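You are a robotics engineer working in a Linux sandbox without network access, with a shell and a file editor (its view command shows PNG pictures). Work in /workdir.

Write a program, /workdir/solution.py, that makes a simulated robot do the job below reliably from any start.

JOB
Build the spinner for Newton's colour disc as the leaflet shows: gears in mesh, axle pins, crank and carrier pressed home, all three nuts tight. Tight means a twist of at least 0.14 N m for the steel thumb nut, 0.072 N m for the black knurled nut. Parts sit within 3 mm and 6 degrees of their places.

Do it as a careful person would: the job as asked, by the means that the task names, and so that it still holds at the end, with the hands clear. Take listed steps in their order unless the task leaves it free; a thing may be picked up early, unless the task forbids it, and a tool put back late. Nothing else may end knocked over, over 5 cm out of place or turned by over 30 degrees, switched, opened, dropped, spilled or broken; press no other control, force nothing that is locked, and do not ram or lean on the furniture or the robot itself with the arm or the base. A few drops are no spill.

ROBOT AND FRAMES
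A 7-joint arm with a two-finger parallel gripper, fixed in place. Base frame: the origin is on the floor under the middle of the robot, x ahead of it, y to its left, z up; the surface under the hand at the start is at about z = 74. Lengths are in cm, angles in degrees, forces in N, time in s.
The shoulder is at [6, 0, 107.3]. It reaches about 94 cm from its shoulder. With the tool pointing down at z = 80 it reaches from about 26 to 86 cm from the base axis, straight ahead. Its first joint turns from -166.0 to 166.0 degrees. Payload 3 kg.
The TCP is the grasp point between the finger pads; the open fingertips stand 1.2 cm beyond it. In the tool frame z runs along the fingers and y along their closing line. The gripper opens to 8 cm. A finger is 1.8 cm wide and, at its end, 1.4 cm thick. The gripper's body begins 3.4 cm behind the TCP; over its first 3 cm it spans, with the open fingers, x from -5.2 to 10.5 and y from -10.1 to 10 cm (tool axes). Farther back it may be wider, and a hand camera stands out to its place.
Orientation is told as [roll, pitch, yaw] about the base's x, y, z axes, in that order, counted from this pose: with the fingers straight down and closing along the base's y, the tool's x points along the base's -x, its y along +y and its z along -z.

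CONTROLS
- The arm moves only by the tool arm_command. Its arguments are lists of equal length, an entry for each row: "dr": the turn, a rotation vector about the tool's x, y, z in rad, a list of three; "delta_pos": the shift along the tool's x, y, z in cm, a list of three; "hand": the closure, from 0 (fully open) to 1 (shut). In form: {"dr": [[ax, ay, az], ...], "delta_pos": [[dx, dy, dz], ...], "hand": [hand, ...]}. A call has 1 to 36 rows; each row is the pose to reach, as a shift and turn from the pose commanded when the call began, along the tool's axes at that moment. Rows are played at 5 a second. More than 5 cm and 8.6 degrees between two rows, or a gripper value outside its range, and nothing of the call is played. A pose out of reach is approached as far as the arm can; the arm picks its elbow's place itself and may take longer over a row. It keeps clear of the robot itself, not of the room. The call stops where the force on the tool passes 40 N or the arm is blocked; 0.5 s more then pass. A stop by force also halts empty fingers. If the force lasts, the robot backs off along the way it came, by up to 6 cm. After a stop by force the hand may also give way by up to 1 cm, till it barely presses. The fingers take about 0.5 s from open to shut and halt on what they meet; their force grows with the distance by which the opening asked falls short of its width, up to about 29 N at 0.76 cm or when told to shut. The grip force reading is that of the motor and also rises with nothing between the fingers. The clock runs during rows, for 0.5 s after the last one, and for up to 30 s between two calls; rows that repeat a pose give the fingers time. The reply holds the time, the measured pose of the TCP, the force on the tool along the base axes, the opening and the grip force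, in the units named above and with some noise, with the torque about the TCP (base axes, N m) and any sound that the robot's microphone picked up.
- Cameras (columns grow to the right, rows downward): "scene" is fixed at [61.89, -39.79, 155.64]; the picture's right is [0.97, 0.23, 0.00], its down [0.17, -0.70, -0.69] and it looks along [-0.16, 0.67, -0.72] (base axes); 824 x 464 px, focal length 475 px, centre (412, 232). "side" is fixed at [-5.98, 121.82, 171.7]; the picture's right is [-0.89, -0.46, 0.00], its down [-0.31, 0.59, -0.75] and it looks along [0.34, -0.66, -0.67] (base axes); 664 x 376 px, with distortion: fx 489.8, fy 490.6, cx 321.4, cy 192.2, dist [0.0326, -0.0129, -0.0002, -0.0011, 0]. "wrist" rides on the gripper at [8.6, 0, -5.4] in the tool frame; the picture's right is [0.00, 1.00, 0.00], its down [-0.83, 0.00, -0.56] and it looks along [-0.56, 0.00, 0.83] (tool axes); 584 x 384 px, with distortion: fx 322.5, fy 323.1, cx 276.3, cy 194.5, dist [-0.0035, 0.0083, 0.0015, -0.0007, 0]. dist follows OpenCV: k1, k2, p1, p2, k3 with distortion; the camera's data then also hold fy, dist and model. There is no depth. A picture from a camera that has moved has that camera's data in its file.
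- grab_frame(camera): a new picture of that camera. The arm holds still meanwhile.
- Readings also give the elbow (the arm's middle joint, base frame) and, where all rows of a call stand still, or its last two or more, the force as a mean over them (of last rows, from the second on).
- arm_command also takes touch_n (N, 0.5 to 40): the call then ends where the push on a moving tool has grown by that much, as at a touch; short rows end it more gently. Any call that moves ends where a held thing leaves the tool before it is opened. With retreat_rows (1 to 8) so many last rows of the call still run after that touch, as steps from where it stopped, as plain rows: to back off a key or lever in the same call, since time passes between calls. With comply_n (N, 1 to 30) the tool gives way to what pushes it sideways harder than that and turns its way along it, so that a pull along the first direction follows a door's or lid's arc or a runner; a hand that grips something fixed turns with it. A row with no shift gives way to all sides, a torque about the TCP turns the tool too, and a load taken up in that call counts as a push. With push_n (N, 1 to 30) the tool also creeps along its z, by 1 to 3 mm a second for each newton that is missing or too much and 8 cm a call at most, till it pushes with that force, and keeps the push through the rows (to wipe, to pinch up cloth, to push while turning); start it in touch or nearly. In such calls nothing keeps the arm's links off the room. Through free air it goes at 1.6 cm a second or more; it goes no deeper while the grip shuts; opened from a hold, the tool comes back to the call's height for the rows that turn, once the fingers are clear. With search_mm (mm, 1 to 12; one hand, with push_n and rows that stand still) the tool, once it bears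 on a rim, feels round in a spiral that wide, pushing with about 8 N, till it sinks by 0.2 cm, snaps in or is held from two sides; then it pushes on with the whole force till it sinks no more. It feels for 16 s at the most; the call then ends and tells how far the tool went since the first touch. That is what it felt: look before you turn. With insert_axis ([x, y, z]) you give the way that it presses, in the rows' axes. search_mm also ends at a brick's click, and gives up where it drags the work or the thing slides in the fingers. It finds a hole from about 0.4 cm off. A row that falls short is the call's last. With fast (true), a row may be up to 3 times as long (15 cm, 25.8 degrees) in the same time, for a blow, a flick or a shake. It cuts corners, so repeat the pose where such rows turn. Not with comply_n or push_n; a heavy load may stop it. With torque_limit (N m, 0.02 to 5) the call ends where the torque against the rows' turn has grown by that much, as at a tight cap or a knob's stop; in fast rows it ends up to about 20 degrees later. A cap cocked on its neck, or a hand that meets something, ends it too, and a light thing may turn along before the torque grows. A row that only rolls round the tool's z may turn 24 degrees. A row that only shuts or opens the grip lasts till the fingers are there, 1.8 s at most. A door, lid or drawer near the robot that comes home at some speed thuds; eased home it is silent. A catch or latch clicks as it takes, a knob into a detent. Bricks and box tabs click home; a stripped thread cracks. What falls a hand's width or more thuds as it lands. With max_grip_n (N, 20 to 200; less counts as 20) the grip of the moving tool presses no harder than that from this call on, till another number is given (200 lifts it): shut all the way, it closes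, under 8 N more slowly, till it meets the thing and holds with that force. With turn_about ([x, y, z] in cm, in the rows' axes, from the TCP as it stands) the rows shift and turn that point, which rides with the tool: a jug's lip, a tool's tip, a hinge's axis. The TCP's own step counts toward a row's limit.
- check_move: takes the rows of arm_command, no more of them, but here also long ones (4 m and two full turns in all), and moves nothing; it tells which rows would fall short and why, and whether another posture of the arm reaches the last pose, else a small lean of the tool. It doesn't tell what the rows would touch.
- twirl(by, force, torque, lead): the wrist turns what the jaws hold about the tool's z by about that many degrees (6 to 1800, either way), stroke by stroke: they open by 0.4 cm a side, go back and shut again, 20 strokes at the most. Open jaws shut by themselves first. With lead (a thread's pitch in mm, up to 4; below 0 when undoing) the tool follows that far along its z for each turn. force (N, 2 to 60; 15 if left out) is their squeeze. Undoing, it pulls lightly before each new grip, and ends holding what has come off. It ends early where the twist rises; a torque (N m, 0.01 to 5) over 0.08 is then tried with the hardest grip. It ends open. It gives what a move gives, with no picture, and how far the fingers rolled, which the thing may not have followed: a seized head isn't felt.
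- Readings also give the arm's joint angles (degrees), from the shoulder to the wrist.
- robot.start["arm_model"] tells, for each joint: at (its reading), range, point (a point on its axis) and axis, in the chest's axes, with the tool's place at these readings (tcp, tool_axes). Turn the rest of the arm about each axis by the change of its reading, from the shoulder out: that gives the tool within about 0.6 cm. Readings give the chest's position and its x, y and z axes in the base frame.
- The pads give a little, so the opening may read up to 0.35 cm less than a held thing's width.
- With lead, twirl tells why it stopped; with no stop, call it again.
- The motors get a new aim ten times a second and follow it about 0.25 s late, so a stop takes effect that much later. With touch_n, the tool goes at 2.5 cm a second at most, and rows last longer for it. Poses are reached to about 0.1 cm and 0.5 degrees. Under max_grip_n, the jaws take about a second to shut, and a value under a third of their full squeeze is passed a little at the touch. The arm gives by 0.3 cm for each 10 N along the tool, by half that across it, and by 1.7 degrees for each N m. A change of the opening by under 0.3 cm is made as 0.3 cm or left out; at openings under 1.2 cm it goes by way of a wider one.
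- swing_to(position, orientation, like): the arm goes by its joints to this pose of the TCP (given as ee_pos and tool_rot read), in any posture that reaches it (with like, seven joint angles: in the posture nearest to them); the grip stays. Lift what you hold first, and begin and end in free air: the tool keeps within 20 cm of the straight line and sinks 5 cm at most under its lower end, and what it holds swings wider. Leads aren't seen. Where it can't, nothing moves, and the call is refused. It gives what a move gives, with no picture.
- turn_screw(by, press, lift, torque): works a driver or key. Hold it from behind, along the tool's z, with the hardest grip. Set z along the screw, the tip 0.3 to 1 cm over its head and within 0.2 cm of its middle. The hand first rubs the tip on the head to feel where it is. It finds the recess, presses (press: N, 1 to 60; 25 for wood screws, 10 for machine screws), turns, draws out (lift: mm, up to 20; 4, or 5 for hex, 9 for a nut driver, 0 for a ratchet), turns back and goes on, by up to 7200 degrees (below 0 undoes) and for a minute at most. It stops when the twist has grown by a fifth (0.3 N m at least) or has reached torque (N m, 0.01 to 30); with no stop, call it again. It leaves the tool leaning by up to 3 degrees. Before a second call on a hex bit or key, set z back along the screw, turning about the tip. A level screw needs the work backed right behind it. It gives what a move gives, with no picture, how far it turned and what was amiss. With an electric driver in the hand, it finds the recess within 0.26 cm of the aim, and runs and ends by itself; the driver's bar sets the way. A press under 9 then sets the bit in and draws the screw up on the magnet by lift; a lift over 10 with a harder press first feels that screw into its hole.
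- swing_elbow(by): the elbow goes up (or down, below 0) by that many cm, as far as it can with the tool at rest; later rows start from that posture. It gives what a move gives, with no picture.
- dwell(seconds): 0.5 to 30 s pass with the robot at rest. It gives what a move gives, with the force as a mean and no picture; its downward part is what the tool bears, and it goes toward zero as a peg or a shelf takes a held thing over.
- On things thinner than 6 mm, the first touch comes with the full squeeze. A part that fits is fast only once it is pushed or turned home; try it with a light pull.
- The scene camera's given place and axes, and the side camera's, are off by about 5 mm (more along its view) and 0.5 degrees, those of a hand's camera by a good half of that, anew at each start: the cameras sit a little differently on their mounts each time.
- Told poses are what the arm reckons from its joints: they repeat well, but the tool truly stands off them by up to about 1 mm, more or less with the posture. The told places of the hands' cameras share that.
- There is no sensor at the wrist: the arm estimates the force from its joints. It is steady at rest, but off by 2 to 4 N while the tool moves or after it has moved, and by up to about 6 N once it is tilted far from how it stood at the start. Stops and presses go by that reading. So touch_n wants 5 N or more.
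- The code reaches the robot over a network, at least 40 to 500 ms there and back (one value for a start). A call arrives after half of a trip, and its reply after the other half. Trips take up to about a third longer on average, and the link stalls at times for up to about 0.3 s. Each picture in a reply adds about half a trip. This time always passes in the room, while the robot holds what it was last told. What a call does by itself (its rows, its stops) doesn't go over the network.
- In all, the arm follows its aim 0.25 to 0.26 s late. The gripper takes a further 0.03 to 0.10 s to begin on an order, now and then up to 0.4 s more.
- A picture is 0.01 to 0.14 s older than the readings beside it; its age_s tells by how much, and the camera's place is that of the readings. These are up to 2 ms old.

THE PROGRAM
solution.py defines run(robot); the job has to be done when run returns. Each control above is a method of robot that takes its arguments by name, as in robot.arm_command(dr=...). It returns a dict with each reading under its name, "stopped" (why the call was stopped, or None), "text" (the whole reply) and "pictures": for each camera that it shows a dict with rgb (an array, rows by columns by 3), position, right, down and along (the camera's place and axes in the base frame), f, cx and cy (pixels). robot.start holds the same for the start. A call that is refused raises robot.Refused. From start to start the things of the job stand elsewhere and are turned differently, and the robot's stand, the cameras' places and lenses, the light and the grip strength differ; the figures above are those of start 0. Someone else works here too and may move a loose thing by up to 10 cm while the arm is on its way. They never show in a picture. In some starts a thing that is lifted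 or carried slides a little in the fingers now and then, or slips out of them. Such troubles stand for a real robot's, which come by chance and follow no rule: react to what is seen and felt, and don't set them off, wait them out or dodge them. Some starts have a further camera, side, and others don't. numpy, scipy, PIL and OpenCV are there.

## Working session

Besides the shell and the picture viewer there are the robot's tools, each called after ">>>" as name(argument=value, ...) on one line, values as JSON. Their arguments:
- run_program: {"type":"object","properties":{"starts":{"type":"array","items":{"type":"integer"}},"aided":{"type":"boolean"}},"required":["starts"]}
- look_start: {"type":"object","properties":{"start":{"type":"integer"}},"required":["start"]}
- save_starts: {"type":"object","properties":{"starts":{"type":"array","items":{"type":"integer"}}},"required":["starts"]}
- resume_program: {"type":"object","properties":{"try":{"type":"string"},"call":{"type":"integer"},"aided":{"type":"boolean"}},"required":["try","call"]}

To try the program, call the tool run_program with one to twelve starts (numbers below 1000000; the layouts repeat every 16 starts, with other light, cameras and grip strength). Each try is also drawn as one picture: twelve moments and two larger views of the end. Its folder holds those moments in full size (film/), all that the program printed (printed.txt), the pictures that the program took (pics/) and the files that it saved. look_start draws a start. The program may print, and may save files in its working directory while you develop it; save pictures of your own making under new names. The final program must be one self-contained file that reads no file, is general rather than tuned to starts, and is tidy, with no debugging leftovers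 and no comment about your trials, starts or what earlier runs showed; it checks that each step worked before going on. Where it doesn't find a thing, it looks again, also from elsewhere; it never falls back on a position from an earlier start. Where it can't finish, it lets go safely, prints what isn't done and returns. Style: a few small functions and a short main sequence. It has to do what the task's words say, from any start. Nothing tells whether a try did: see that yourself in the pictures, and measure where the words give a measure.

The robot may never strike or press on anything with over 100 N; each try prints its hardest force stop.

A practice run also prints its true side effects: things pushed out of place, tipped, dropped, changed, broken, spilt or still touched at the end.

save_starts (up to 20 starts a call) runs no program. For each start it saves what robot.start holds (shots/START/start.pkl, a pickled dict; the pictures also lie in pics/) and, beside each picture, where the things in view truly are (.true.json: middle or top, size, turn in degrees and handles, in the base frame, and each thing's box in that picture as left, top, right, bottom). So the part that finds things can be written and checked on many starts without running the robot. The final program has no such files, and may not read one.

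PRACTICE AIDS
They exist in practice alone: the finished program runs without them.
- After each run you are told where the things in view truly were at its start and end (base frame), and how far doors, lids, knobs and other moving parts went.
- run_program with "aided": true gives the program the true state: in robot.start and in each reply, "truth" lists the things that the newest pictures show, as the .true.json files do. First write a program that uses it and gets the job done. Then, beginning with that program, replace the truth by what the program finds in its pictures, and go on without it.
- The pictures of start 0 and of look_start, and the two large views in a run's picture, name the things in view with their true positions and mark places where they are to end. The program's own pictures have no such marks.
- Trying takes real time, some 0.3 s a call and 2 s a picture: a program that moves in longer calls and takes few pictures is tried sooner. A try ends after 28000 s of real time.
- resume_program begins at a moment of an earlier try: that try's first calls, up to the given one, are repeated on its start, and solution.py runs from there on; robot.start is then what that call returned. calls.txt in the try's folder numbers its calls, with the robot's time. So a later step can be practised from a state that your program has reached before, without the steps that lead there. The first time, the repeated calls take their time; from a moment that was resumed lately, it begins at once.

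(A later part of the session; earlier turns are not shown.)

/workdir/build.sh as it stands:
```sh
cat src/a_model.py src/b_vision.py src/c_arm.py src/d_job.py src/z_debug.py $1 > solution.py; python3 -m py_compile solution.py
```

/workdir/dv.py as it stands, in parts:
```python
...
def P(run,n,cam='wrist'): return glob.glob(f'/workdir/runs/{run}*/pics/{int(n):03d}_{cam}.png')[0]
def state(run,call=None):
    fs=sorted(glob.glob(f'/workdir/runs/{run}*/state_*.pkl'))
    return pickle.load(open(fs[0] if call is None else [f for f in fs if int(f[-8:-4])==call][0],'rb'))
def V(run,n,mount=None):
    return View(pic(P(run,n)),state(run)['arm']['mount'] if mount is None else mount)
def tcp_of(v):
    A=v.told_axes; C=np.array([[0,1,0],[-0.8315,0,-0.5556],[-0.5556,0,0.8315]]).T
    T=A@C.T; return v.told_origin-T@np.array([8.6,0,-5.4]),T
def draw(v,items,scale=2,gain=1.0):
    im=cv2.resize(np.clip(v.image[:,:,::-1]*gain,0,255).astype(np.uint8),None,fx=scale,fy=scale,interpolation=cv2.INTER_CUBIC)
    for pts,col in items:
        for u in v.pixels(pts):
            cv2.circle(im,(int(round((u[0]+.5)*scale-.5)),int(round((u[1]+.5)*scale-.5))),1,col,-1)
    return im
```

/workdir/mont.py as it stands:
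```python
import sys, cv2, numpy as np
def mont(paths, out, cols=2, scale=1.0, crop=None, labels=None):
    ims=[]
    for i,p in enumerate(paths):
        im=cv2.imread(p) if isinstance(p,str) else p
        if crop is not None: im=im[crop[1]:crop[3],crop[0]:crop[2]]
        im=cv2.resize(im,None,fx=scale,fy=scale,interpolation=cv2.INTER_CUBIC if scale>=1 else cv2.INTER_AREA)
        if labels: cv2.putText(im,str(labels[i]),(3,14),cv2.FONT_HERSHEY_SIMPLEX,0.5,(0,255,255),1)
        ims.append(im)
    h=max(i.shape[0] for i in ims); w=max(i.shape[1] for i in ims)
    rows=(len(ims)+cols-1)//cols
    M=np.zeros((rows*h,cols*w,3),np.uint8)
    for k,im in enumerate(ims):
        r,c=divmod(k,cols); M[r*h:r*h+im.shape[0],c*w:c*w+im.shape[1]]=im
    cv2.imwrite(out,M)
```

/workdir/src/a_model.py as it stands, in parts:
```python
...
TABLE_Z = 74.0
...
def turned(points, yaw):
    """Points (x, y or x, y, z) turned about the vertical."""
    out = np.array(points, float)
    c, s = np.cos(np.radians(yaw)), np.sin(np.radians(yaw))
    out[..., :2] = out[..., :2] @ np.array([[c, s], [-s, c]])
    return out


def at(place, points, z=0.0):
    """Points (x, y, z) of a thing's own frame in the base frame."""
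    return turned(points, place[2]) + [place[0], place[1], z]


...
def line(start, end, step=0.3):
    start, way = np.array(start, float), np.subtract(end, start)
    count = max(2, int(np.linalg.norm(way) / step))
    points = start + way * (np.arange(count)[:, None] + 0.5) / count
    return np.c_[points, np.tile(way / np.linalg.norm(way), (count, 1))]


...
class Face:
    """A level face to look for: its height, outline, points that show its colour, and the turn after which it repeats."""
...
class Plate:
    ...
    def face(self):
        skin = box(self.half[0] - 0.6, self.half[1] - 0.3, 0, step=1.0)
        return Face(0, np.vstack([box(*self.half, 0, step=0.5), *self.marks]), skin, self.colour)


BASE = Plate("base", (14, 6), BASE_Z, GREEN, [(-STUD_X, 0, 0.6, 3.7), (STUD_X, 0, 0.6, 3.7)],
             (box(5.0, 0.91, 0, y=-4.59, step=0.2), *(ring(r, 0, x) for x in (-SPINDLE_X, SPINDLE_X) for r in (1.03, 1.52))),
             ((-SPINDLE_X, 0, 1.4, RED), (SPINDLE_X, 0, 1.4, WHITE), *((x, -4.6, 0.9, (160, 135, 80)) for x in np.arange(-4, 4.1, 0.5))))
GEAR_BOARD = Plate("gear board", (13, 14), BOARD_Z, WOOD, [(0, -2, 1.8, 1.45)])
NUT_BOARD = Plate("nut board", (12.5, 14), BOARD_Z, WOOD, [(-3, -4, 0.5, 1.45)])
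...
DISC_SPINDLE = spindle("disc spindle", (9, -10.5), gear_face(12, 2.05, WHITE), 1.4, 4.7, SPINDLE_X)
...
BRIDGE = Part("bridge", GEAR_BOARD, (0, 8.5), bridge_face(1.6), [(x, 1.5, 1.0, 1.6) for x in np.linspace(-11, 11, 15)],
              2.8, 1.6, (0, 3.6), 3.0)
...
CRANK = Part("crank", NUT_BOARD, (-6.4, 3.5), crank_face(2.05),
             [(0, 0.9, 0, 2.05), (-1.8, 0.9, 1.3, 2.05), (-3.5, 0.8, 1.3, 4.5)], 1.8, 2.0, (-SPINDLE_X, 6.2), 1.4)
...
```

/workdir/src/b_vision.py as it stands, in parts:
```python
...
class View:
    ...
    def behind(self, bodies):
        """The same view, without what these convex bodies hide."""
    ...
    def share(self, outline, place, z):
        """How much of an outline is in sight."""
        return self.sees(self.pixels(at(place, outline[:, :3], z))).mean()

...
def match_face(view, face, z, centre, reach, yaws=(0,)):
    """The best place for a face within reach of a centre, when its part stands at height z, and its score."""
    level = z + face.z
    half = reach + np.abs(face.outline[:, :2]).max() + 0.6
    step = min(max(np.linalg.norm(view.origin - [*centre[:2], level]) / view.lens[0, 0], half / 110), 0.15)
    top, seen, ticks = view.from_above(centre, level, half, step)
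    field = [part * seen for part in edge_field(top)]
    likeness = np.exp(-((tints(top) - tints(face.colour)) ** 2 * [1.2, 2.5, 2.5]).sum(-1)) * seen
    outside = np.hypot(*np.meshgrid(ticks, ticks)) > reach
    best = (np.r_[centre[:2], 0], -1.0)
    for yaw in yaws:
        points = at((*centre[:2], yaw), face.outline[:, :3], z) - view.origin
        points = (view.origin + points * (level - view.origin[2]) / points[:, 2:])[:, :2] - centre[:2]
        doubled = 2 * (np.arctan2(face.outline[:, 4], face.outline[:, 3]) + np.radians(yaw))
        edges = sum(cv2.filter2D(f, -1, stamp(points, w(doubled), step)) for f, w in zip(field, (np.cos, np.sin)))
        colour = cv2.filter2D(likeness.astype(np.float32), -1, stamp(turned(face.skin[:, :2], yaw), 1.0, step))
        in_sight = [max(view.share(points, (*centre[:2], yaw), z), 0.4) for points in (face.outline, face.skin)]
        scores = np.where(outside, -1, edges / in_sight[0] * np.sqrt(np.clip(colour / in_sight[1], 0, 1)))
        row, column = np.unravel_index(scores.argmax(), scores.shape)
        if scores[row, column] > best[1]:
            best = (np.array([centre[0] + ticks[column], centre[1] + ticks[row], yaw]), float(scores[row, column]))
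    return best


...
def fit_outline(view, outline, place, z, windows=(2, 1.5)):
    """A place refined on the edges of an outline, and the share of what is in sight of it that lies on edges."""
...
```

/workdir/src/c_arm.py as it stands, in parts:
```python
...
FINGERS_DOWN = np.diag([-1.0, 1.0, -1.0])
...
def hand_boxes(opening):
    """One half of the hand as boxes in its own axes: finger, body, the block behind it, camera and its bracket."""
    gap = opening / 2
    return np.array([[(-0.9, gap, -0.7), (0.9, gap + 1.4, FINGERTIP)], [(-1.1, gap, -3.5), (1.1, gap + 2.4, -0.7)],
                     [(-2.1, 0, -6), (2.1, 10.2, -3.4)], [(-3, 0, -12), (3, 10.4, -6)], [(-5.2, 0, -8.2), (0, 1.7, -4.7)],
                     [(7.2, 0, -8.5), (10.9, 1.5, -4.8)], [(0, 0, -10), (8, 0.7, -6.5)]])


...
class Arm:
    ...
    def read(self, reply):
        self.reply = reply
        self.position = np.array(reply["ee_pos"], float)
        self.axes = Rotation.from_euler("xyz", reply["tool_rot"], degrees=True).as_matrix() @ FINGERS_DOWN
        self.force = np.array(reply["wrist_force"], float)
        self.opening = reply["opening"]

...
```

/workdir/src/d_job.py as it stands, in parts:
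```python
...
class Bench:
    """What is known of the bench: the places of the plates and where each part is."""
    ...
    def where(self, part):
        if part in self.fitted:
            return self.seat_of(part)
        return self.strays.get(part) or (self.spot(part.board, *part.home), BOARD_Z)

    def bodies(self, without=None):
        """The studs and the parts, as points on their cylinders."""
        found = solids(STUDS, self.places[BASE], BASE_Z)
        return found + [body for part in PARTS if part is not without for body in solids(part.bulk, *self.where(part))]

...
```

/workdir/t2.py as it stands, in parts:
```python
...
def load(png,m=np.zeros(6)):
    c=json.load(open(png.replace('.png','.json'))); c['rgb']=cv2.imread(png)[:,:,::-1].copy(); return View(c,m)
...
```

View /workdir/v/m.png

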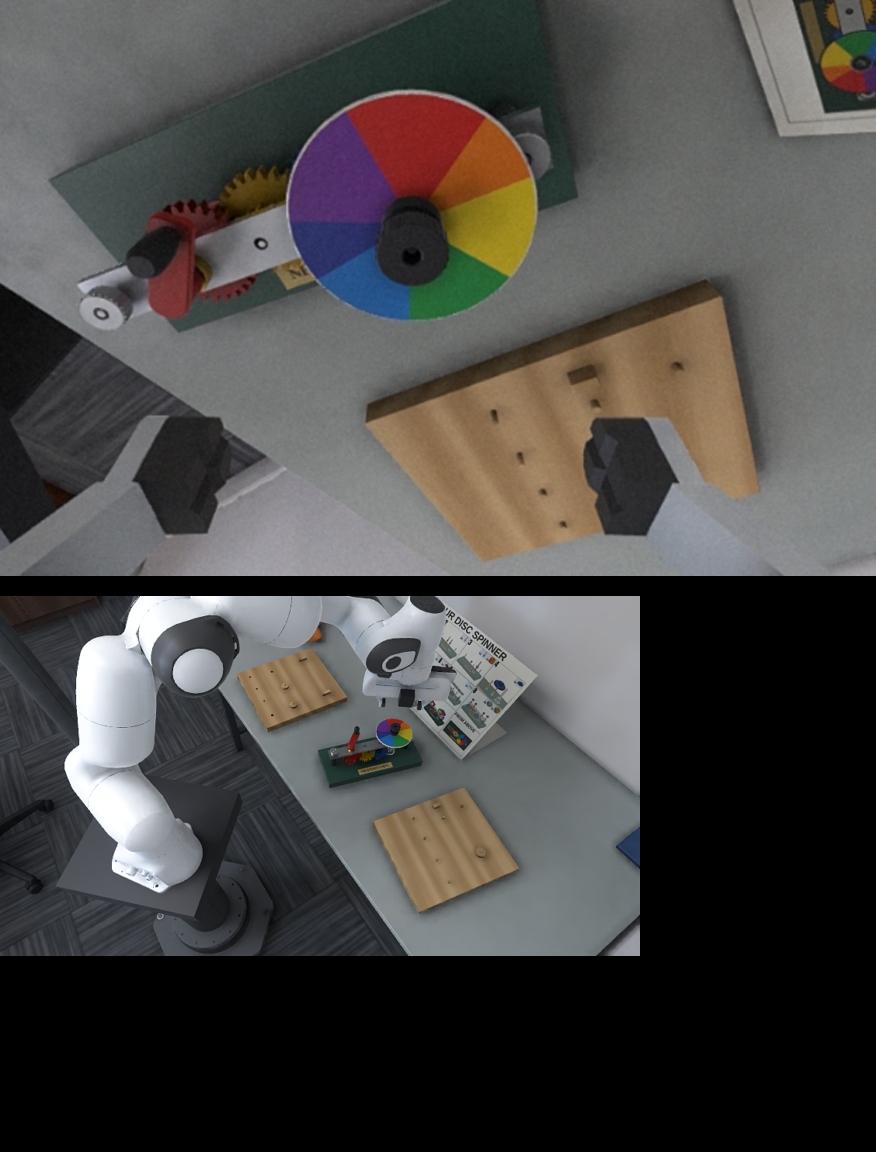

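```bash
cd /workdir && ls v | head -50; ls runs/002_start0/pics | grep png | tr '\n' ' '; ls runs/004_start4/pics | grep png | tr '\n' ' '
```

```text
m.png
m2.png
000_scene.png 000_side.png 000_wrist.png 002_wrist.png 005_wrist.png 007_wrist.png 009_wrist.png 012_wrist.png 014_wrist.png 016_wrist.png 020_wrist.png 022_wrist.png 024_wrist.png 027_wrist.png 030_wrist.png 032_wrist.png 000_scene.png 000_side.png 000_wrist.png 002_wrist.png 004_wrist.png 007_wrist.png 009_wrist.png 011_wrist.png 014_wrist.png 016_wrist.png 018_wrist.png 021_wrist.png 023_wrist.png 025_wrist.png 029_wrist.png 031_wrist.png 036_wrist.png 038_wrist.png 040_wrist.png 042_wrist.png 045_wrist.png 047_wrist.png 049_wrist.png 052_wrist.png 054_wrist.png 056_wrist.png 060_wrist.png 062_wrist.png 064_wrist.png 067_wrist.png 069_wrist.png 071_wrist.png 073_wrist.png 076_wrist.png 078_wrist.png 080_wrist.png 
```

```bash
cd /workdir && python3 - <<'E'
from dv import *
fs=sorted(glob.glob('runs/002_start0/pics/*_wrist.png'))
mont(fs,'v/m.png',cols=5,scale=0.4,labels=[f[-13:-10] for f in fs])
E
```

```text
(no output)
```

View /workdir/v/m.png

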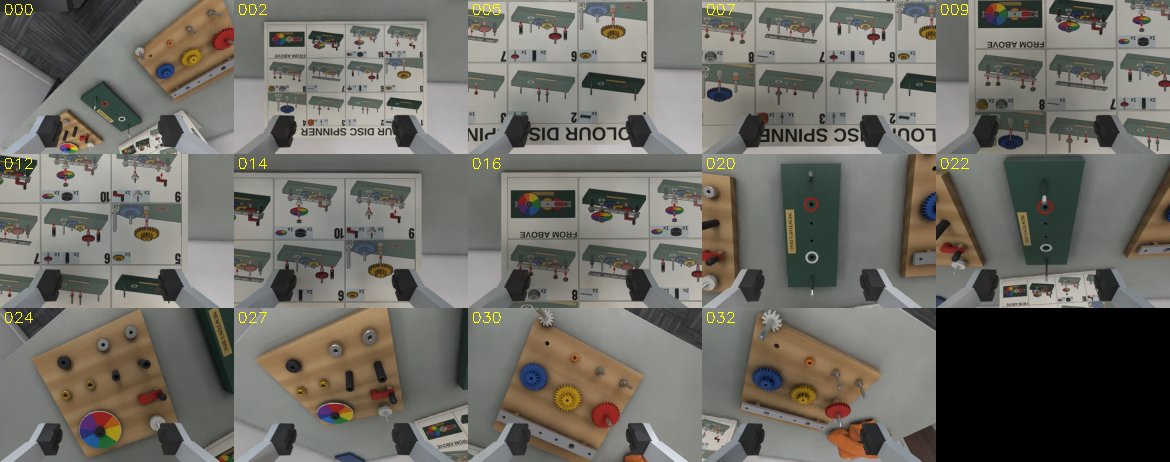

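```bash
cd /workdir && python3 - <<'E'
from dv import *
a=cv2.imread(P('002',14))[40:220,20:480][::-1,::-1]; b=cv2.imread(P('002',16))[40:220,80:540][::-1,::-1]
mont([np.clip(a*1.3,0,255).astype(np.uint8),np.clip(b*1.3,0,255).astype(np.uint8)],'v/m.png',cols=1,scale=2.4)
E
```

```text
(no output)
```

View /workdir/v/m.png

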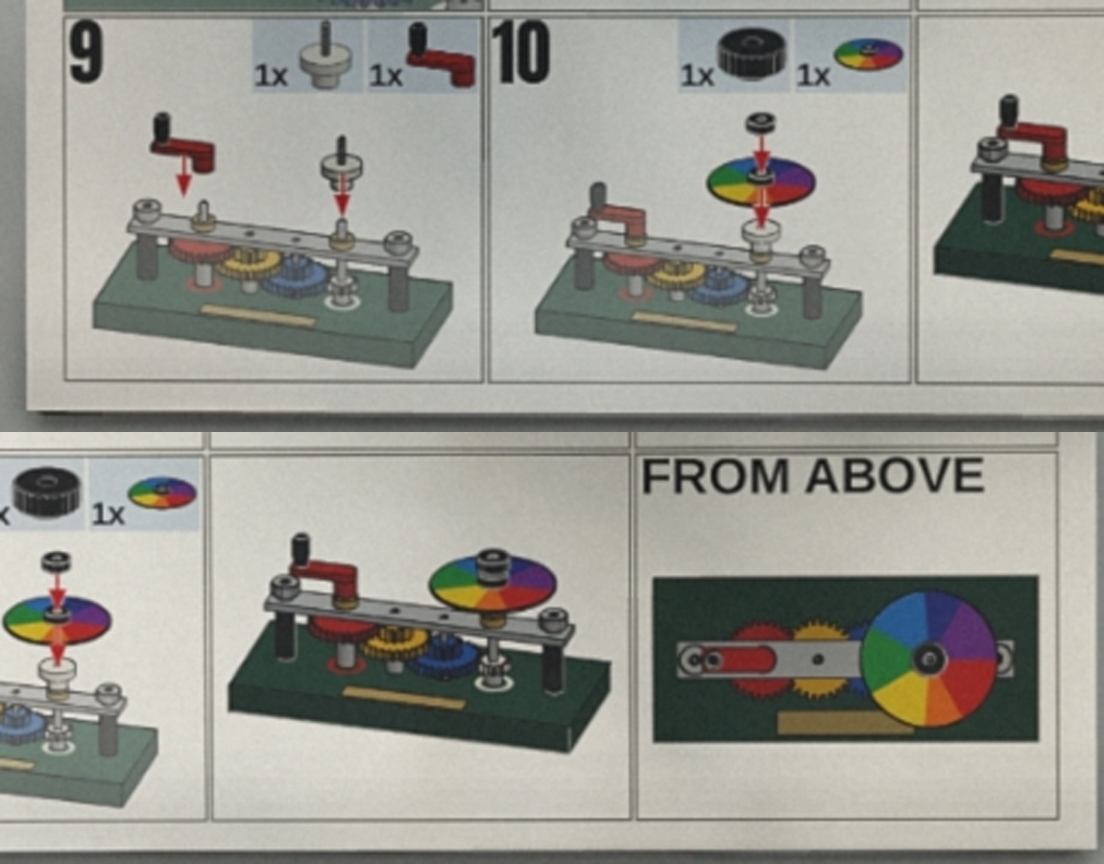

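```bash
cd /workdir && python3 - <<'E'
from dv import *
ims=[];lab=[]
for s in (8,11,12,15):
    fs=sorted(glob.glob(f'runs/013_start{s}/pics/*_wrist.png'))
    print(s,[f[-13:-10] for f in fs])
    sel=fs[9:14] if s==8 else fs[-5:]
    for f in (sel[0],sel[2],sel[3]): ims.append(f); lab.append(f'{s}:'+f[-13:-10])
mont(ims,'v/m.png',cols=3,scale=0.75,labels=lab)
E
```

```text
8 ['000', '003', '005', '008', '011', '013', '016', '018', '021', '023', '026', '028', '030', '033', '035', '038', '054', '057', '068', '071', '084']
11 ['000', '003', '005', '008', '011', '013', '016', '018', '021', '023', '026', '028', '030', '033', '035']
12 ['000', '003', '005', '008', '011', '013', '016', '018', '021', '023', '026', '028', '030', '033', '035']
15 ['000', '003', '005', '008', '011', '013', '016', '018', '021', '023', '026', '028', '031', '033', '036']
```

View /workdir/v/m.png

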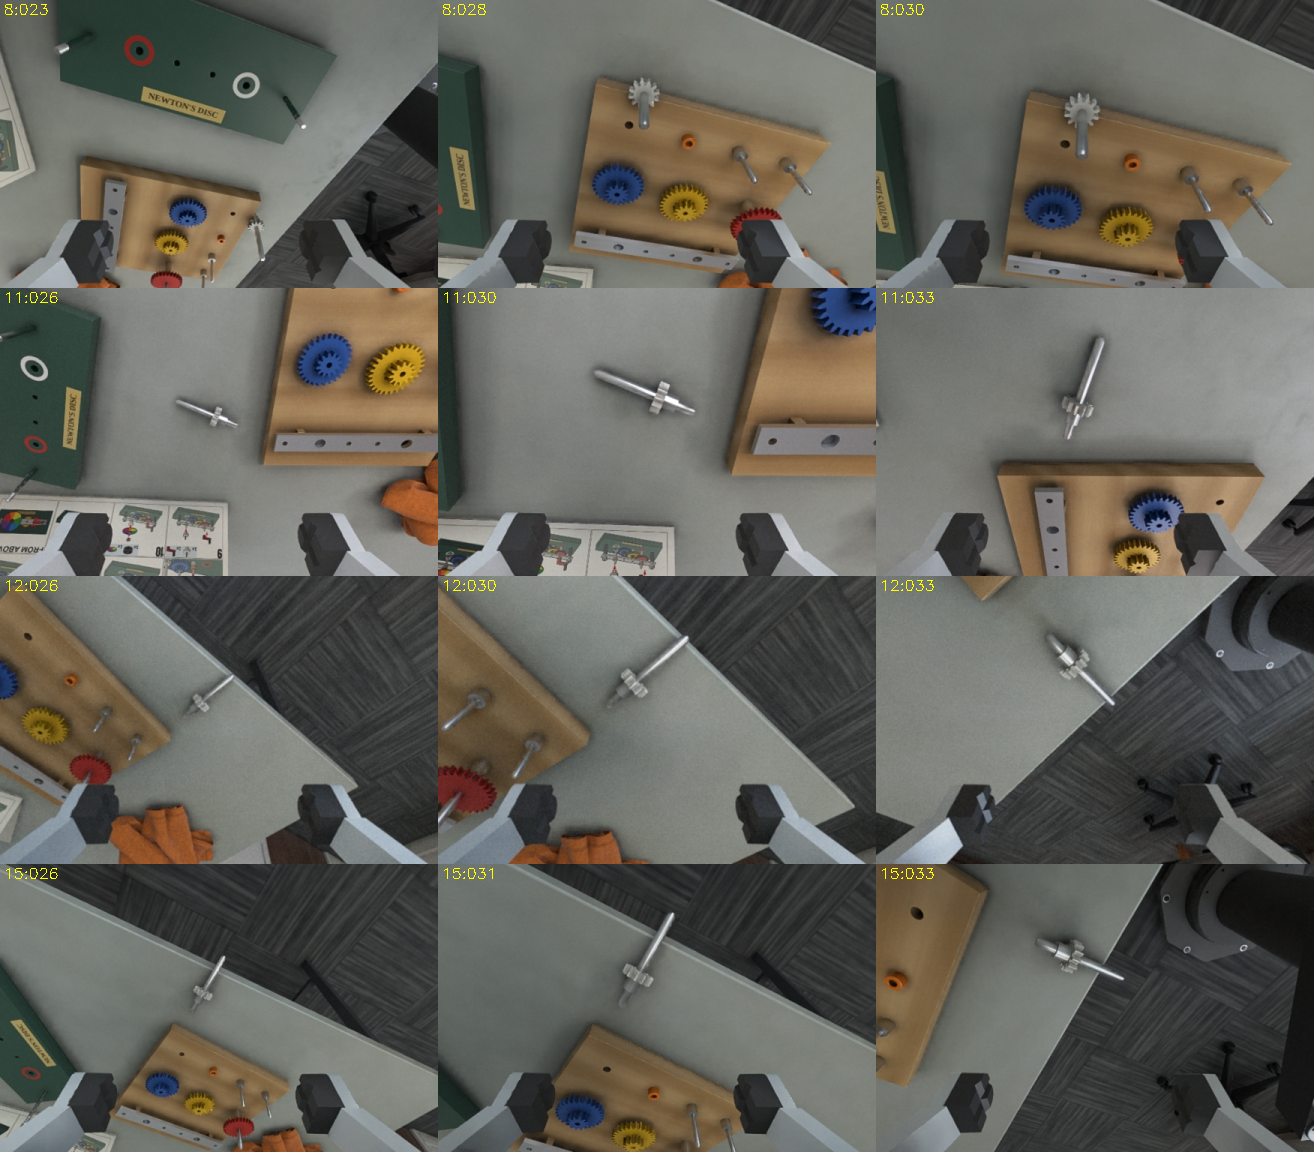

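```bash
cd /workdir && cat t3.py; cat lay.py | head -40
```

```text
# offline: tracking + in-hand + inspect on the pictures of run 011
from dv import *
import time,dv
dv.LOG=lambda *a:None
class FA: pass
def view_of(run,n,opening,mount):
    v=V(run,n,mount); t,T=tcp_of(v)
    corners=[np.array(list(itertools.product(*f.T))) for f in hand_boxes(opening)[:2]]
    return v.behind([t+(p*[1,s,1])@T.T for p in corners for s in (-1,1)]),t,T
b=Bench.__new__(Bench); b.strays={}; b.fitted=PARTS[:4]; b.aside=0
mount=state('011')['arm']['mount']
pres=[174,203,236,268,297,325,354,386,422,454,482,506,537,561]; insp=[183,215,248,285,311,337,373,408,440,468,493,523,547,579]; loc=[160,187,223,250,287,315,339,375,410,442,470,496,525,549]
turn=[-150,-150,-150,0,0,180,0,0,0,0,180,0,0,0]
for k,part in enumerate(PARTS[4:]):
    b.places={BASE:np.array([50.68,39.6,27.15]),GEAR_BOARD:np.array([21.6,62.6,309.]),NUT_BOARD:np.array([72.93,16.5,304.])}
    print('==',part.name); t0=time.time()
    v,t,T=view_of('011',loc[k],8,mount); track(b,part.board,v); pl,z=b.where(part); f,s=find_face(v,part.face,z,pl,1.2); print('   seen',f-pl,round(s,2), ' empty:',round(find_face(v,part.face,z,pl+[*(3.5*T[:2,0]),0],1.2)[1],2))
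    v,t,T=view_of('011',pres[k],part.width-0.1,mount); yaw=Rotation.from_matrix(T@FINGERS_DOWN).as_euler('xyz',degrees=True)[2]
    pl=np.r_[t[:2],yaw+turn[k]]; gz={'pillar':4,'thumb nut':1.6,'black nut':1.6}.get(part.name,part.grip_z)
    r,f,s=find_rise(v,part.face,t[2]-gz,pl,np.arange(0.15,-min(part.overlap,3),-0.15),2); print('   hand',round(r,2),turned(f[:2]-t[:2],-yaw),round(f[2]-pl[2],1),round(s,2))
    track(b,BASE,v.behind(solids(part.bulk,pl,t[2]-gz+r)))
    b.fitted.append(part); b.places[BASE]=np.array([50.68,39.6,27.15])
    v,t,T=view_of('011',insp[k],8,mount); track(b,BASE,v); seat,z=b.seat_of(part); yaw=Rotation.from_matrix(T@FINGERS_DOWN).as_euler('xyz',degrees=True)[2]
    r,f,s=find_rise(v,part.face,z,seat,np.arange(-0.15,min(part.travel,3),0.15),15 if part in MATES else 2); print('   seat',round(r,2),turned(f[:2]-seat[:2],-yaw),round(s,2),f'{time.time()-t0:.1f}s')
from dv import *
def truth(s):
    out=[]
    for f in sorted(glob.glob(f'shots/{s}/pics/*.true.json')):
        for t in json.load(open(f))['things']:
            if not any(o['name']==t['name'] and o['centre']==t['centre'] for o in out): out.append(t)
    return out
L={}
for s in range(16):
    T=truth(s)+truth(s+16); g=lambda n:([t for t in T if t['name']==n]+[None])[0]
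    base=np.r_[g('spinner base')['centre'][:2],g('spinner base')['yaw']]
    y=g('yellow double gear'); A=np.r_[np.array(y['centre'][:2])-turned([0,-2],y['yaw']),y['yaw']]
    d=g('colour disc'); B=np.r_[np.array(d['centre'][:2])-turned([5.5,7],d['yaw']+90),d['yaw']+90]
    ds=g('disc spindle'); L[s]=dict(base=base,A=A,B=B,ds=ds)
    sh=np.array([6,0]); R=lambda pl,x,y:np.linalg.norm(at(pl,[x,y,0])[:2]-sh); be=lambda p:np.degrees(np.arctan2(p[1],p[0]-6))
    print(f"{s:2d} base r{R(base,0,0):.0f} b{be(base):.0f} rel{wrap(base[2]-be(base)):.0f} studs {R(base,-11,0):.0f}/{R(base,11,0):.0f} | A r{R(A,0,0):.0f} b{be(A):.0f} rel{wrap(A[2]+90-be(A)):.0f} bridge {R(A,0,8.5):.0f} blue {R(A,8.5,-3):.0f} red {R(A,-8.5,-3):.0f} | B r{R(B,0,0):.0f} b{be(B):.0f} rel{wrap(B[2]+90-be(B)):.0f} pil {R(B,-9,-4):.0f} bush {R(B,9,-4):.0f} crank {R(B,-6.5,3.4):.0f} car {R(B,-7.5,9.8):.0f} disc {R(B,5.5,7):.0f} |",ds and f"ds r{np.linalg.norm(ds['centre'][:2]-sh):.0f} t{ds['tilt']} z{ds['centre'][2]}")
pickle.dump(L,open('layouts.pkl','wb'))
mont([f'shots/{s}/pics/000_scene.png' for s in (2,8,13,11,12,15)],'v/m.png',2,1.0,labels=[2,8,13,11,12,15])
```

```bash
cd /workdir && cat > t4.py <<'E'
from dv import *
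import dv
dv.LOG=lambda *a:None
def view_of(run,n,opening,mount):
    v=V(run,n,mount); t,T=tcp_of(v)
    corners=[np.array(list(itertools.product(*f.T))) for f in hand_boxes(opening)[:2]]
    return v.behind([t+(p*[1,s,1])@T.T for p in corners for s in (-1,1)]),t,T
mount=state('011')['arm']['mount']
ims=[]
for part,n,turn in ((BRIDGE,354,180),(CRANK,482,180)):
    v,t,T=view_of('011',n,part.width-0.1,mount); yaw=Rotation.from_matrix(T@FINGERS_DOWN).as_euler('xyz',degrees=True)[2]
    pl=np.r_[t[:2],yaw+turn]; z=t[2]-part.grip_z
    for r in (0.15,0,-0.15,-0.3):
        for y in (-2,0,2):
            f,s=match_face(v,part.face,z+r,pl,0.16,[pl[2]+y]); 
            g=[fit_outline(v,part.face.outline,f,z+r,w) for w in ((2,1.5),(5,3,1.5))]
            print(part.name,r,y,round(s,2),turned(f[:2]-t[:2],-yaw),*[(turned(a[:2]-t[:2],-yaw),round(a[2]-pl[2],2),round(b,2)) for a,b in g])
    ims.append(draw(v,[(at(pl,part.face.outline[:,:3],z),(0,255,0))],2))
mont(ims,'v/m.png',cols=2,scale=0.6)
E
python3 t4.py
```

```text
bridge 0.15 -2 0.11 [ 0.11 -0.05] (array([ 0.07, -0.09]), np.float64(-2.46), 0.25) (array([ 0.05, -0.22]), np.float64(-3.59), 0.28)
bridge 0.15 0 0.13 [ 0.11 -0.05] (array([ 0.07, -0.13]), np.float64(-0.74), 0.17) (array([ 0.07, -0.17]), np.float64(-1.5), 0.22)
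bridge 0.15 2 0.09 [0.05 0.11] (array([0.03, 0.08]), np.float64(1.99), 0.2) (array([-0.03,  0.01]), np.float64(0.89), 0.23)
bridge 0 -2 0.12 [-0.11  0.05] (array([-0.09,  0.02]), np.float64(-2.06), 0.2) (array([-0.06, -0.05]), np.float64(-3.51), 0.19)
bridge 0 0 0.1 [-0.11  0.05] (array([-0.09,  0.07]), np.float64(0.2), 0.16) (array([-0.14,  0.11]), np.float64(0.22), 0.18)
bridge 0 2 0.1 [-0.11  0.05] (array([-0.15,  0.09]), np.float64(2.19), 0.22) (array([-0.08,  0.12]), np.float64(2.18), 0.21)
bridge -0.15 -2 0.11 [-0.11  0.05] (array([-0.12,  0.03]), np.float64(-2.31), 0.18) (array([-0.14,  0.04]), np.float64(-2.55), 0.21)
bridge -0.15 0 0.09 [-0.11  0.05] (array([-0.16,  0.06]), np.float64(-0.14), 0.2) (array([-0.15,  0.15]), np.float64(0.33), 0.24)
bridge -0.15 2 0.07 [ 0.11 -0.05] (array([ 0.12, -0.09]), np.float64(1.86), 0.29) (array([ 0.12, -0.1 ]), np.float64(1.85), 0.29)
bridge -0.3 -2 0.12 [0. 0.] (array([-0.01, -0.02]), np.float64(-2.29), 0.21) (array([-0.02,  0.04]), np.float64(-1.5), 0.22)
bridge -0.3 0 0.08 [0. 0.] (array([-0.01,  0.02]), np.float64(0.39), 0.18) (array([-0.05,  0.02]), np.float64(0.56), 0.2)
bridge -0.3 2 0.07 [0.05 0.11] (array([0.07, 0.08]), np.float64(1.82), 0.14) (array([-0.  ,  0.19]), np.float64(2.18), 0.25)
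crank 0.15 -2 0.06 [-0.04 -0.16] (array([-0.08, -0.13]), np.float64(-4.3), 0.33) (array([0.  , 0.01]), np.float64(-0.32), 0.17)
crank 0.15 0 0.16 [0.04 0.16] (array([0.04, 0.12]), np.float64(-0.45), 0.44) (array([-0.09,  0.13]), np.float64(-0.49), 0.53)
crank 0.15 2 0.12 [-0.14  0.07] (array([-0.24,  0.16]), np.float64(-1.3), 0.5) (array([-0.25,  0.05]), np.float64(1.18), 0.5)
crank 0 -2 0.15 [-0.04 -0.16] (array([ 0.01, -0.15]), np.float64(-3.18), 0.33) (array([-0.28,  0.03]), np.float64(1.07), 0.69)
crank 0 0 0.34 [-0.12  0.1 ] (array([-0.09,  0.11]), np.float64(-0.7), 0.38) (array([-0.34, -0.06]), np.float64(2.61), 0.71)
crank 0 2 0.28 [-0.16  0.04] (array([-0.26,  0.04]), np.float64(0.73), 0.93) (array([-0.33, -0.09]), np.float64(3.1), 0.71)
crank -0.15 -2 0.47 [-0.09  0.  ] (array([-0.07,  0.02]), np.float64(-1.35), 0.58) (array([-0.13, -0.03]), np.float64(-0.2), 0.92)
crank -0.15 0 0.59 [-0.07  0.04] (array([-0.07,  0.03]), np.float64(0.42), 0.71) (array([-0.08,  0.03]), np.float64(0.6), 0.71)
crank -0.15 2 0.57 [-0.02  0.14] (array([-0.05,  0.08]), np.float64(3.92), 0.52) (array([-0.08,  0.03]), np.float64(0.53), 0.76)
crank -0.3 -2 0.49 [0.14 0.02] (array([0.12, 0.03]), np.float64(-0.08), 0.5) (array([0.13, 0.03]), np.float64(0.02), 0.67)
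crank -0.3 0 0.58 [0.14 0.02] (array([0.12, 0.03]), np.float64(0.05), 0.72) (array([ 0.07, -0.05]), np.float64(1.5), 0.62)
crank -0.3 2 0.62 [0.1  0.12] (array([0.15, 0.09]), np.float64(3.29), 0.57) (array([0.13, 0.03]), np.float64(-0.01), 0.67)
```

View /workdir/v/m.png

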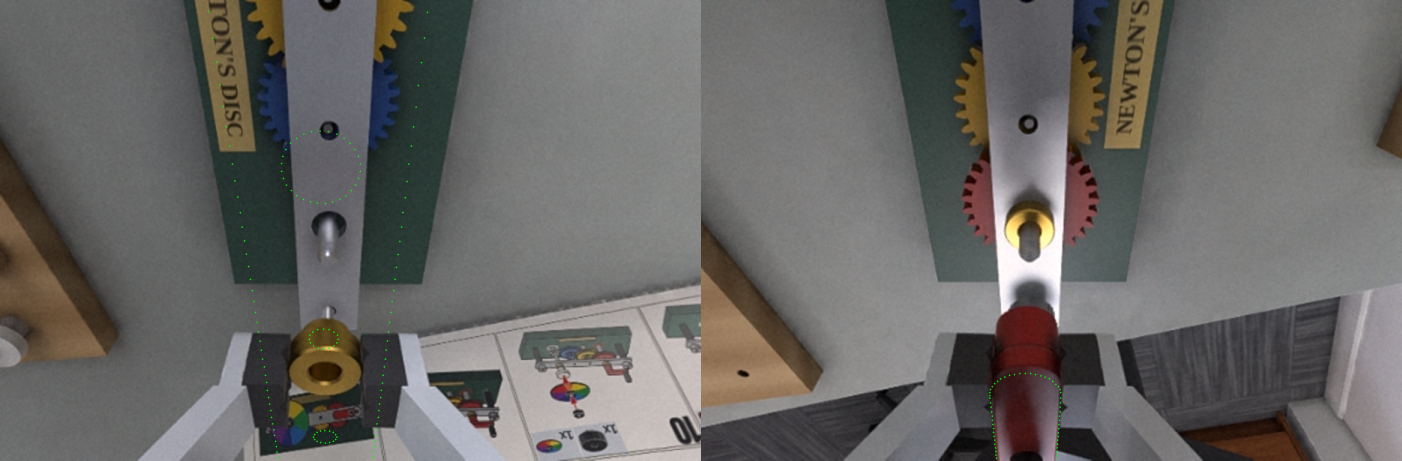

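```bash
cd /workdir && sed -i 's/((BRIDGE,354,180),(CRANK,482,180))/((BRIDGE,325,180),)/' t4.py && python3 t4.py | sed 's/np.float64//g; s/array//g'
```

```text
bridge 0.15 -2 0.3 [-0.05 -0.11] (([-0.06, -0.08]), (-1.73), 0.19) (([-0.16,  0.08]), (-0.19), 0.29)
bridge 0.15 0 0.32 [ 0.11 -0.05] (([ 0.1 , -0.05]), (0.17), 0.41) (([ 0.07, -0.05]), (0.19), 0.42)
bridge 0.15 2 0.33 [0.05 0.11] (([0.03, 0.13]), (2.17), 0.21) (([-0.01, -0.05]), (0.16), 0.44)
bridge 0 -2 0.43 [-0.05 -0.11] (([-0.1 , -0.11]), (-1.9), 0.31) (([-0.19,  0.04]), (-0.14), 0.42)
bridge 0 0 0.51 [-0.11  0.05] (([-0.16,  0.05]), (-0.15), 0.42) (([-0.21,  0.04]), (-0.16), 0.42)
bridge 0 2 0.54 [-0.11  0.05] (([-0.13,  0.06]), (1.78), 0.24) (([-0.21,  0.01]), (0.57), 0.4)
bridge -0.15 -2 0.57 [0. 0.] (([-0.01,  0.06]), (-1.36), 0.34) (([-0.03,  0.03]), (-0.68), 0.36)
bridge -0.15 0 0.63 [0. 0.] (([0.04, 0.01]), (0.09), 0.53) (([0.04, 0.01]), (0.08), 0.53)
bridge -0.15 2 0.67 [-0.11  0.05] (([-0.11,  0.1 ]), (2.12), 0.26) (([-0.04, -0.03]), (0.57), 0.3)
bridge -0.3 -2 0.6 [ 0.11 -0.05] (([ 0.07, -0.07]), (-1.97), 0.26) (([ 0.16, -0.02]), (-1.04), 0.28)
bridge -0.3 0 0.59 [ 0.11 -0.05] (([ 0.15, -0.04]), (-0.15), 0.38) (([ 0.16, -0.04]), (-0.14), 0.37)
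bridge -0.3 2 0.56 [0.05 0.11] (([0.06, 0.13]), (2.21), 0.25) (([0.15, 0.12]), (1.64), 0.3)
```

View /workdir/v/m.png

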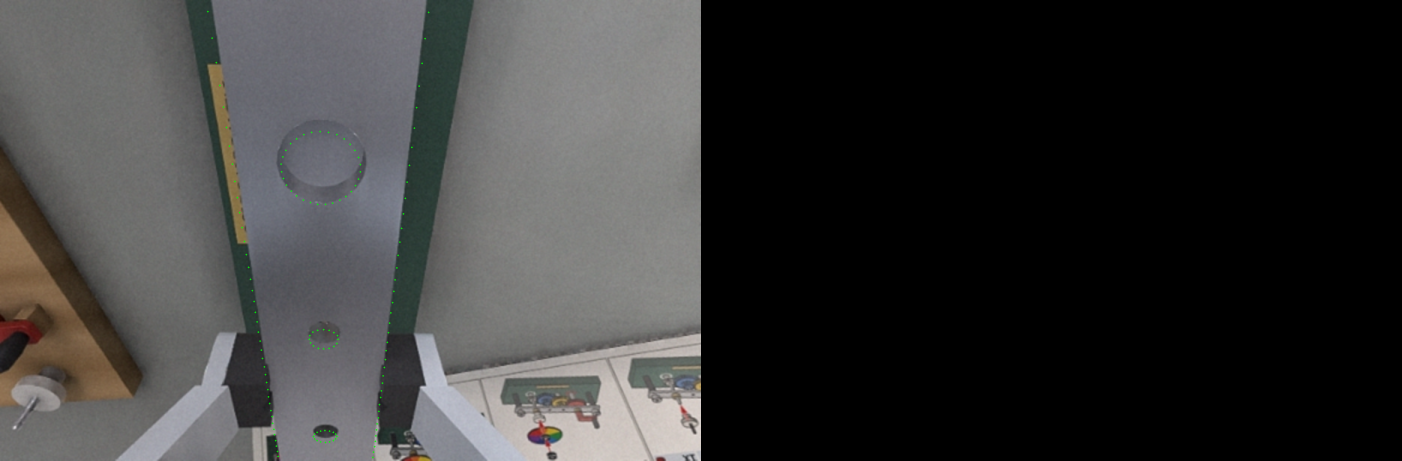

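```bash
cd /workdir && cat > t5.py <<'E'
from dv import *
import dv,time
dv.LOG=lambda *a:None
L=pickle.load(open('layouts.pkl','rb'))
def lying_face(part,wide=1.1):
    _,R,_,sR=max(part.bulk,key=lambda b:b[1]); _,r,_,sT=part.bulk[-1]
    slope=(R-r)/max(sT-sR,1)
    pt=lambda s,y:(s-part.grip_z,y,r+slope*(sT-s))
    rows=[];last=0
    for _,rad,b,t in part.bulk+[(0,0,sT,sT)]:
        for side in (-1,1):
            if t>b: rows.append(line(pt(b,side*rad*wide),pt(t,side*rad*wide),0.3 if t-b>3 else 0.15))
            rows.append(line(pt(b,side*last),pt(b,side*rad),0.15))
        last=rad
    skin=np.vstack([line(pt(sR-0.4,-R+0.2),pt(sR-0.4,R-0.2)),line(pt(0,0),pt(sT,0),1.0)])
    return Face(0,np.vstack(rows),skin,(160,160,160),360)
def view_of(run,n,mount):
    v=V(run,n,mount); t,T=tcp_of(v)
    corners=[np.array(list(itertools.product(*f.T))) for f in hand_boxes(8)[:2]]
    return v.behind([t+(p*[1,s,1])@T.T for p in corners for s in (-1,1)]),t,T
if __name__=='__main__':
  F=lying_face(DISC_SPINDLE); ims=[]
  for s,ns in ((8,(3,5,26,28)),(11,(3,5,26,28)),(12,(3,26,28)),(15,(3,26,28))):
    run=f'013_start{s}'; st=state(run); mount=st['arm']['mount']; l=L[s]
    b=Bench.__new__(Bench); b.strays={}; b.fitted=[]; b.places={BASE:l['base'],GEAR_BOARD:l['A'],NUT_BOARD:l['B']}
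    print(s,l['ds']['centre'],l['ds']['yaw'],l['ds']['tilt'])
    for n in ns:
        v,t,T=view_of(run,n,mount); v=v.behind(b.bodies(DISC_SPINDLE)); c=b.where(DISC_SPINDLE)[0]
        t0=time.time()
        a=match_face(v,F,TABLE_Z,c,30,range(0,360,6)); t1=time.time()
        u=match_face(v,DISC_SPINDLE.face,TABLE_Z+1.7,c,30,np.arange(0,30,5))
        print('  ',n,f'z{t[2]-74:.0f} lying',a[0],round(a[1],2),' upright',u[0],round(u[1],2),f'{t1-t0:.1f}s')
        if n==28: ims.append(draw(v,[(at(a[0],F.outline[:,:3],TABLE_Z),(0,255,0))],1))
  mont(ims,'v/m.png',cols=2)
E
python3 t5.py
```

```text
8 [32.7, 57.3, 78.7] 89.0 0
   3 z36 lying [ 52.93  56.9  228.  ] 0.4  upright [ 7.63 66.2   5.  ] 0.25 2.9s
   5 z36 lying [ 52.48  42.2  324.  ] 0.4  upright [31.48 43.25 15.  ] 0.3 2.8s
   26 z26 lying [ 47.98  51.2  228.  ] 0.39  upright [26.08 50.15  0.  ] 0.28 2.9s
   28 z19 lying [ 22.18  66.2  324.  ] 0.33  upright [43.18 48.95  5.  ] 0.28 3.0s
11 [44.6, 51.8, 75.2] -168.0 100
   3 z36 lying [ 45.92  50.3  300.  ] 0.51  upright [42.32 51.35 15.  ] 0.41 3.1s
   5 z36 lying [ 31.67  48.2  234.  ] 0.43  upright [43.07 51.35 10.  ] 0.42 3.0s
   26 z26 lying [35.42 54.2  60.  ] 1.09  upright [43.07 51.65 15.  ] 0.91 3.0s
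   28 z19 lying [ 46.37  50.15 294.  ] 1.42  upright [43.37 51.95 25.  ] 0.77 2.9s
12 [10.2, 66.0, 75.2] -54.0 100
   3 z36 lying [  7.85  65.16 222.  ] 0.55  upright [11.45 64.86 25.  ] 0.34 2.9s
   26 z26 lying [ 20.6   64.56 114.  ] 0.57  upright [11.   65.46 25.  ] 0.32 3.0s
   28 z19 lying [ 7.85 64.86 48.  ] 1.05  upright [ 7.4  62.31 20.  ] 1.15 2.7s
15 [21.0, 45.2, 75.0] -59.0 106
   3 z36 lying [ 19.29  43.57 222.  ] 0.64  upright [18.99 42.52  5.  ] 0.4 3.0s
   26 z26 lying [ 19.44  43.57 222.  ] 0.62  upright [18.99 42.22  0.  ] 0.38 3.0s
   28 z19 lying [ 19.14  43.27 222.  ] 0.6  upright [19.29 42.52 15.  ] 0.34 2.8s
```

```bash
cd /workdir && python3 - <<'E'
import re
s=open('src/b_vision.py').read()
s=s.replace("""    step = min(max(np.linalg.norm(view.origin - [*centre[:2], level]) / view.lens[0, 0], half / 110), 0.15)
""","""    step = min(max(np.linalg.norm(view.origin - [*centre[:2], level]) / view.lens[0, 0], half / 170), 0.15)
""")
s=s.replace("""        in_sight = [max(view.share(points, (*centre[:2], yaw), z), 0.4) for points in (face.outline, face.skin)]
""","""        in_sight = [max(view.share(points, (*centre[:2], yaw), z), 0.4) if reach < 5 else 1 for points in (face.outline, face.skin)]
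""")
open('src/b_vision.py','w').write(s)
E
cat > t6.py <<'E'
from t5 import *
F=lying_face(DISC_SPINDLE); ims=[]
for s,ns in ((8,(26,28,30,33,35)),(11,(26,28,30,33,35)),(12,(26,28,30,33,35)),(15,(26,28,31,33,36))):
    run=f'013_start{s}'; st=state(run); mount=st['arm']['mount']; l=L[s]
    b=Bench.__new__(Bench); b.strays={}; b.fitted=[]; b.places={BASE:l['base'],GEAR_BOARD:l['A'],NUT_BOARD:l['B']}
    print(s,l['ds']['centre'],l['ds']['yaw'],l['ds']['tilt'])
    for n in ns:
        v,t,T=view_of(run,n,mount); v=v.behind(b.bodies(DISC_SPINDLE)); c=np.array(l['ds']['centre'])+[3,2,0]
        t0=time.time()
        a=match_face(v,F,TABLE_Z,c,13,range(0,360,6)); t1=time.time()
        u=match_face(v,DISC_SPINDLE.face,TABLE_Z+1.7,c,13,np.arange(0,30,5))
        u2=match_face(v,DISC_SPINDLE.face,TABLE_Z+1.7,np.array(l['ds']['centre']),1,np.arange(0,30,5))
        print('  ',n,f'z{t[2]-74:.0f} lying',a[0],round(a[1],2),' upright',u[0],round(u[1],2),u2[0],round(u2[1],2),f'{t1-t0:.1f}s')
        if n==33: ims.append(draw(v,[(at(a[0],F.outline[:,:3],TABLE_Z),(0,255,0))] if s!=8 else [(at(u2[0],DISC_SPINDLE.face.outline[:,:3],TABLE_Z+1.7),(0,255,0))],1))
mont(ims,'v/m.png',cols=2)
E
python3 t6.py
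```

```text
8 [32.7, 57.3, 78.7] 89.0 0
   26 z26 lying [ 41.82  60.48 228.  ] 0.28  upright [32.55 57.31 15.  ] 0.4 [32.5 57.3 15. ] 0.36 1.3s
   28 z19 lying [ 25.11  63.3  144.  ] 0.27  upright [32.54 57.28 15.  ] 0.61 [32.49 57.3  15.  ] 0.62 1.3s
   30 z16 lying [ 30.76  59.06 138.  ] 0.29  upright [32.54 57.28 15.  ] 0.67 [32.52 57.3  15.  ] 0.7 1.3s
   33 z16 lying [ 25.82  51.06 318.  ] 0.32  upright [32.54 57.28 15.  ] 0.71 [32.58 57.3  15.  ] 0.76 1.3s
   35 z16 lying [30.05 52.36 66.  ] 0.29  upright [32.54 57.37 15.  ] 0.62 [32.58 57.3  15.  ] 0.72 1.3s
11 [44.6, 51.8, 75.2] -168.0 100
   26 z26 lying [ 45.13  49.92 300.  ] 0.55  upright [42.95 51.79 20.  ] 0.31 [43.8 51.2 10. ] 0.18 1.3s
   28 z19 lying [ 45.48  50.04 306.  ] 0.62  upright [43.22 52.22  0.  ] 0.22 [43.84 51.25 20.  ] 0.19 1.4s
   30 z16 lying [ 45.48  50.15 306.  ] 0.57  upright [42.51 52.57  0.  ] 0.22 [44.01 51.15 10.  ] 0.18 1.4s
   33 z16 lying [ 45.6   49.92 306.  ] 0.43  upright [43.65 52.92 10.  ] 0.25 [45.19 51.27 15.  ] 0.21 1.3s
   35 z16 lying [ 45.48  49.92 306.  ] 0.49  upright [44.01 53.8  10.  ] 0.24 [45.13 52.27  0.  ] 0.22 1.3s
12 [10.2, 66.0, 75.2] -54.0 100
   26 z26 lying [  8.61  64.47 222.  ] 0.39  upright [ 6.7  61.71  5.  ] 0.29 [11.01 65.5  15.  ] 0.27 1.4s
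   28 z19 lying [  8.38  64.82 216.  ] 0.45  upright [ 7.5 62.3 20. ] 0.3 [10.06 65.65 20.  ] 0.18 1.3s
   30 z16 lying [  8.38  64.82 216.  ] 0.42  upright [ 6.97 63.    0.  ] 0.3 [ 9.96 65.34 25.  ] 0.23 1.3s
   33 z16 lying [  8.02  64.71 216.  ] 0.43  upright [11.97 66.07 20.  ] 0.24 [10.8 65.7 10. ] 0.18 1.4s
   35 z16 lying [  8.14  64.71 216.  ] 0.38  upright [10.66 67.82 20.  ] 0.28 [ 9.78 66.91 10.  ] 0.16 1.4s
15 [21.0, 45.2, 75.0] -59.0 106
   26 z26 lying [ 19.65  43.91 222.  ] 0.48  upright [19.14 42.13 20.  ] 0.38 [21.71 44.8  25.  ] 0.27 1.3s
   28 z19 lying [ 19.41  43.79 222.  ] 0.53  upright [19.18 42.99 20.  ] 0.35 [21.21 45.55  0.  ] 0.17 1.3s
   31 z16 lying [ 19.41  43.79 222.  ] 0.51  upright [19.27 42.64 25.  ] 0.38 [20.7  44.84 15.  ] 0.2 1.3s
   33 z16 lying [ 19.29  43.55 222.  ] 0.39  upright [21.37 44.04  0.  ] 0.32 [21.24 44.23  0.  ] 0.23 1.3s
   36 z16 lying [ 18.71  43.91 216.  ] 0.4  upright [20.14 45.88 10.  ] 0.34 [20.52 45.75 20.  ] 0.32 1.4s
```

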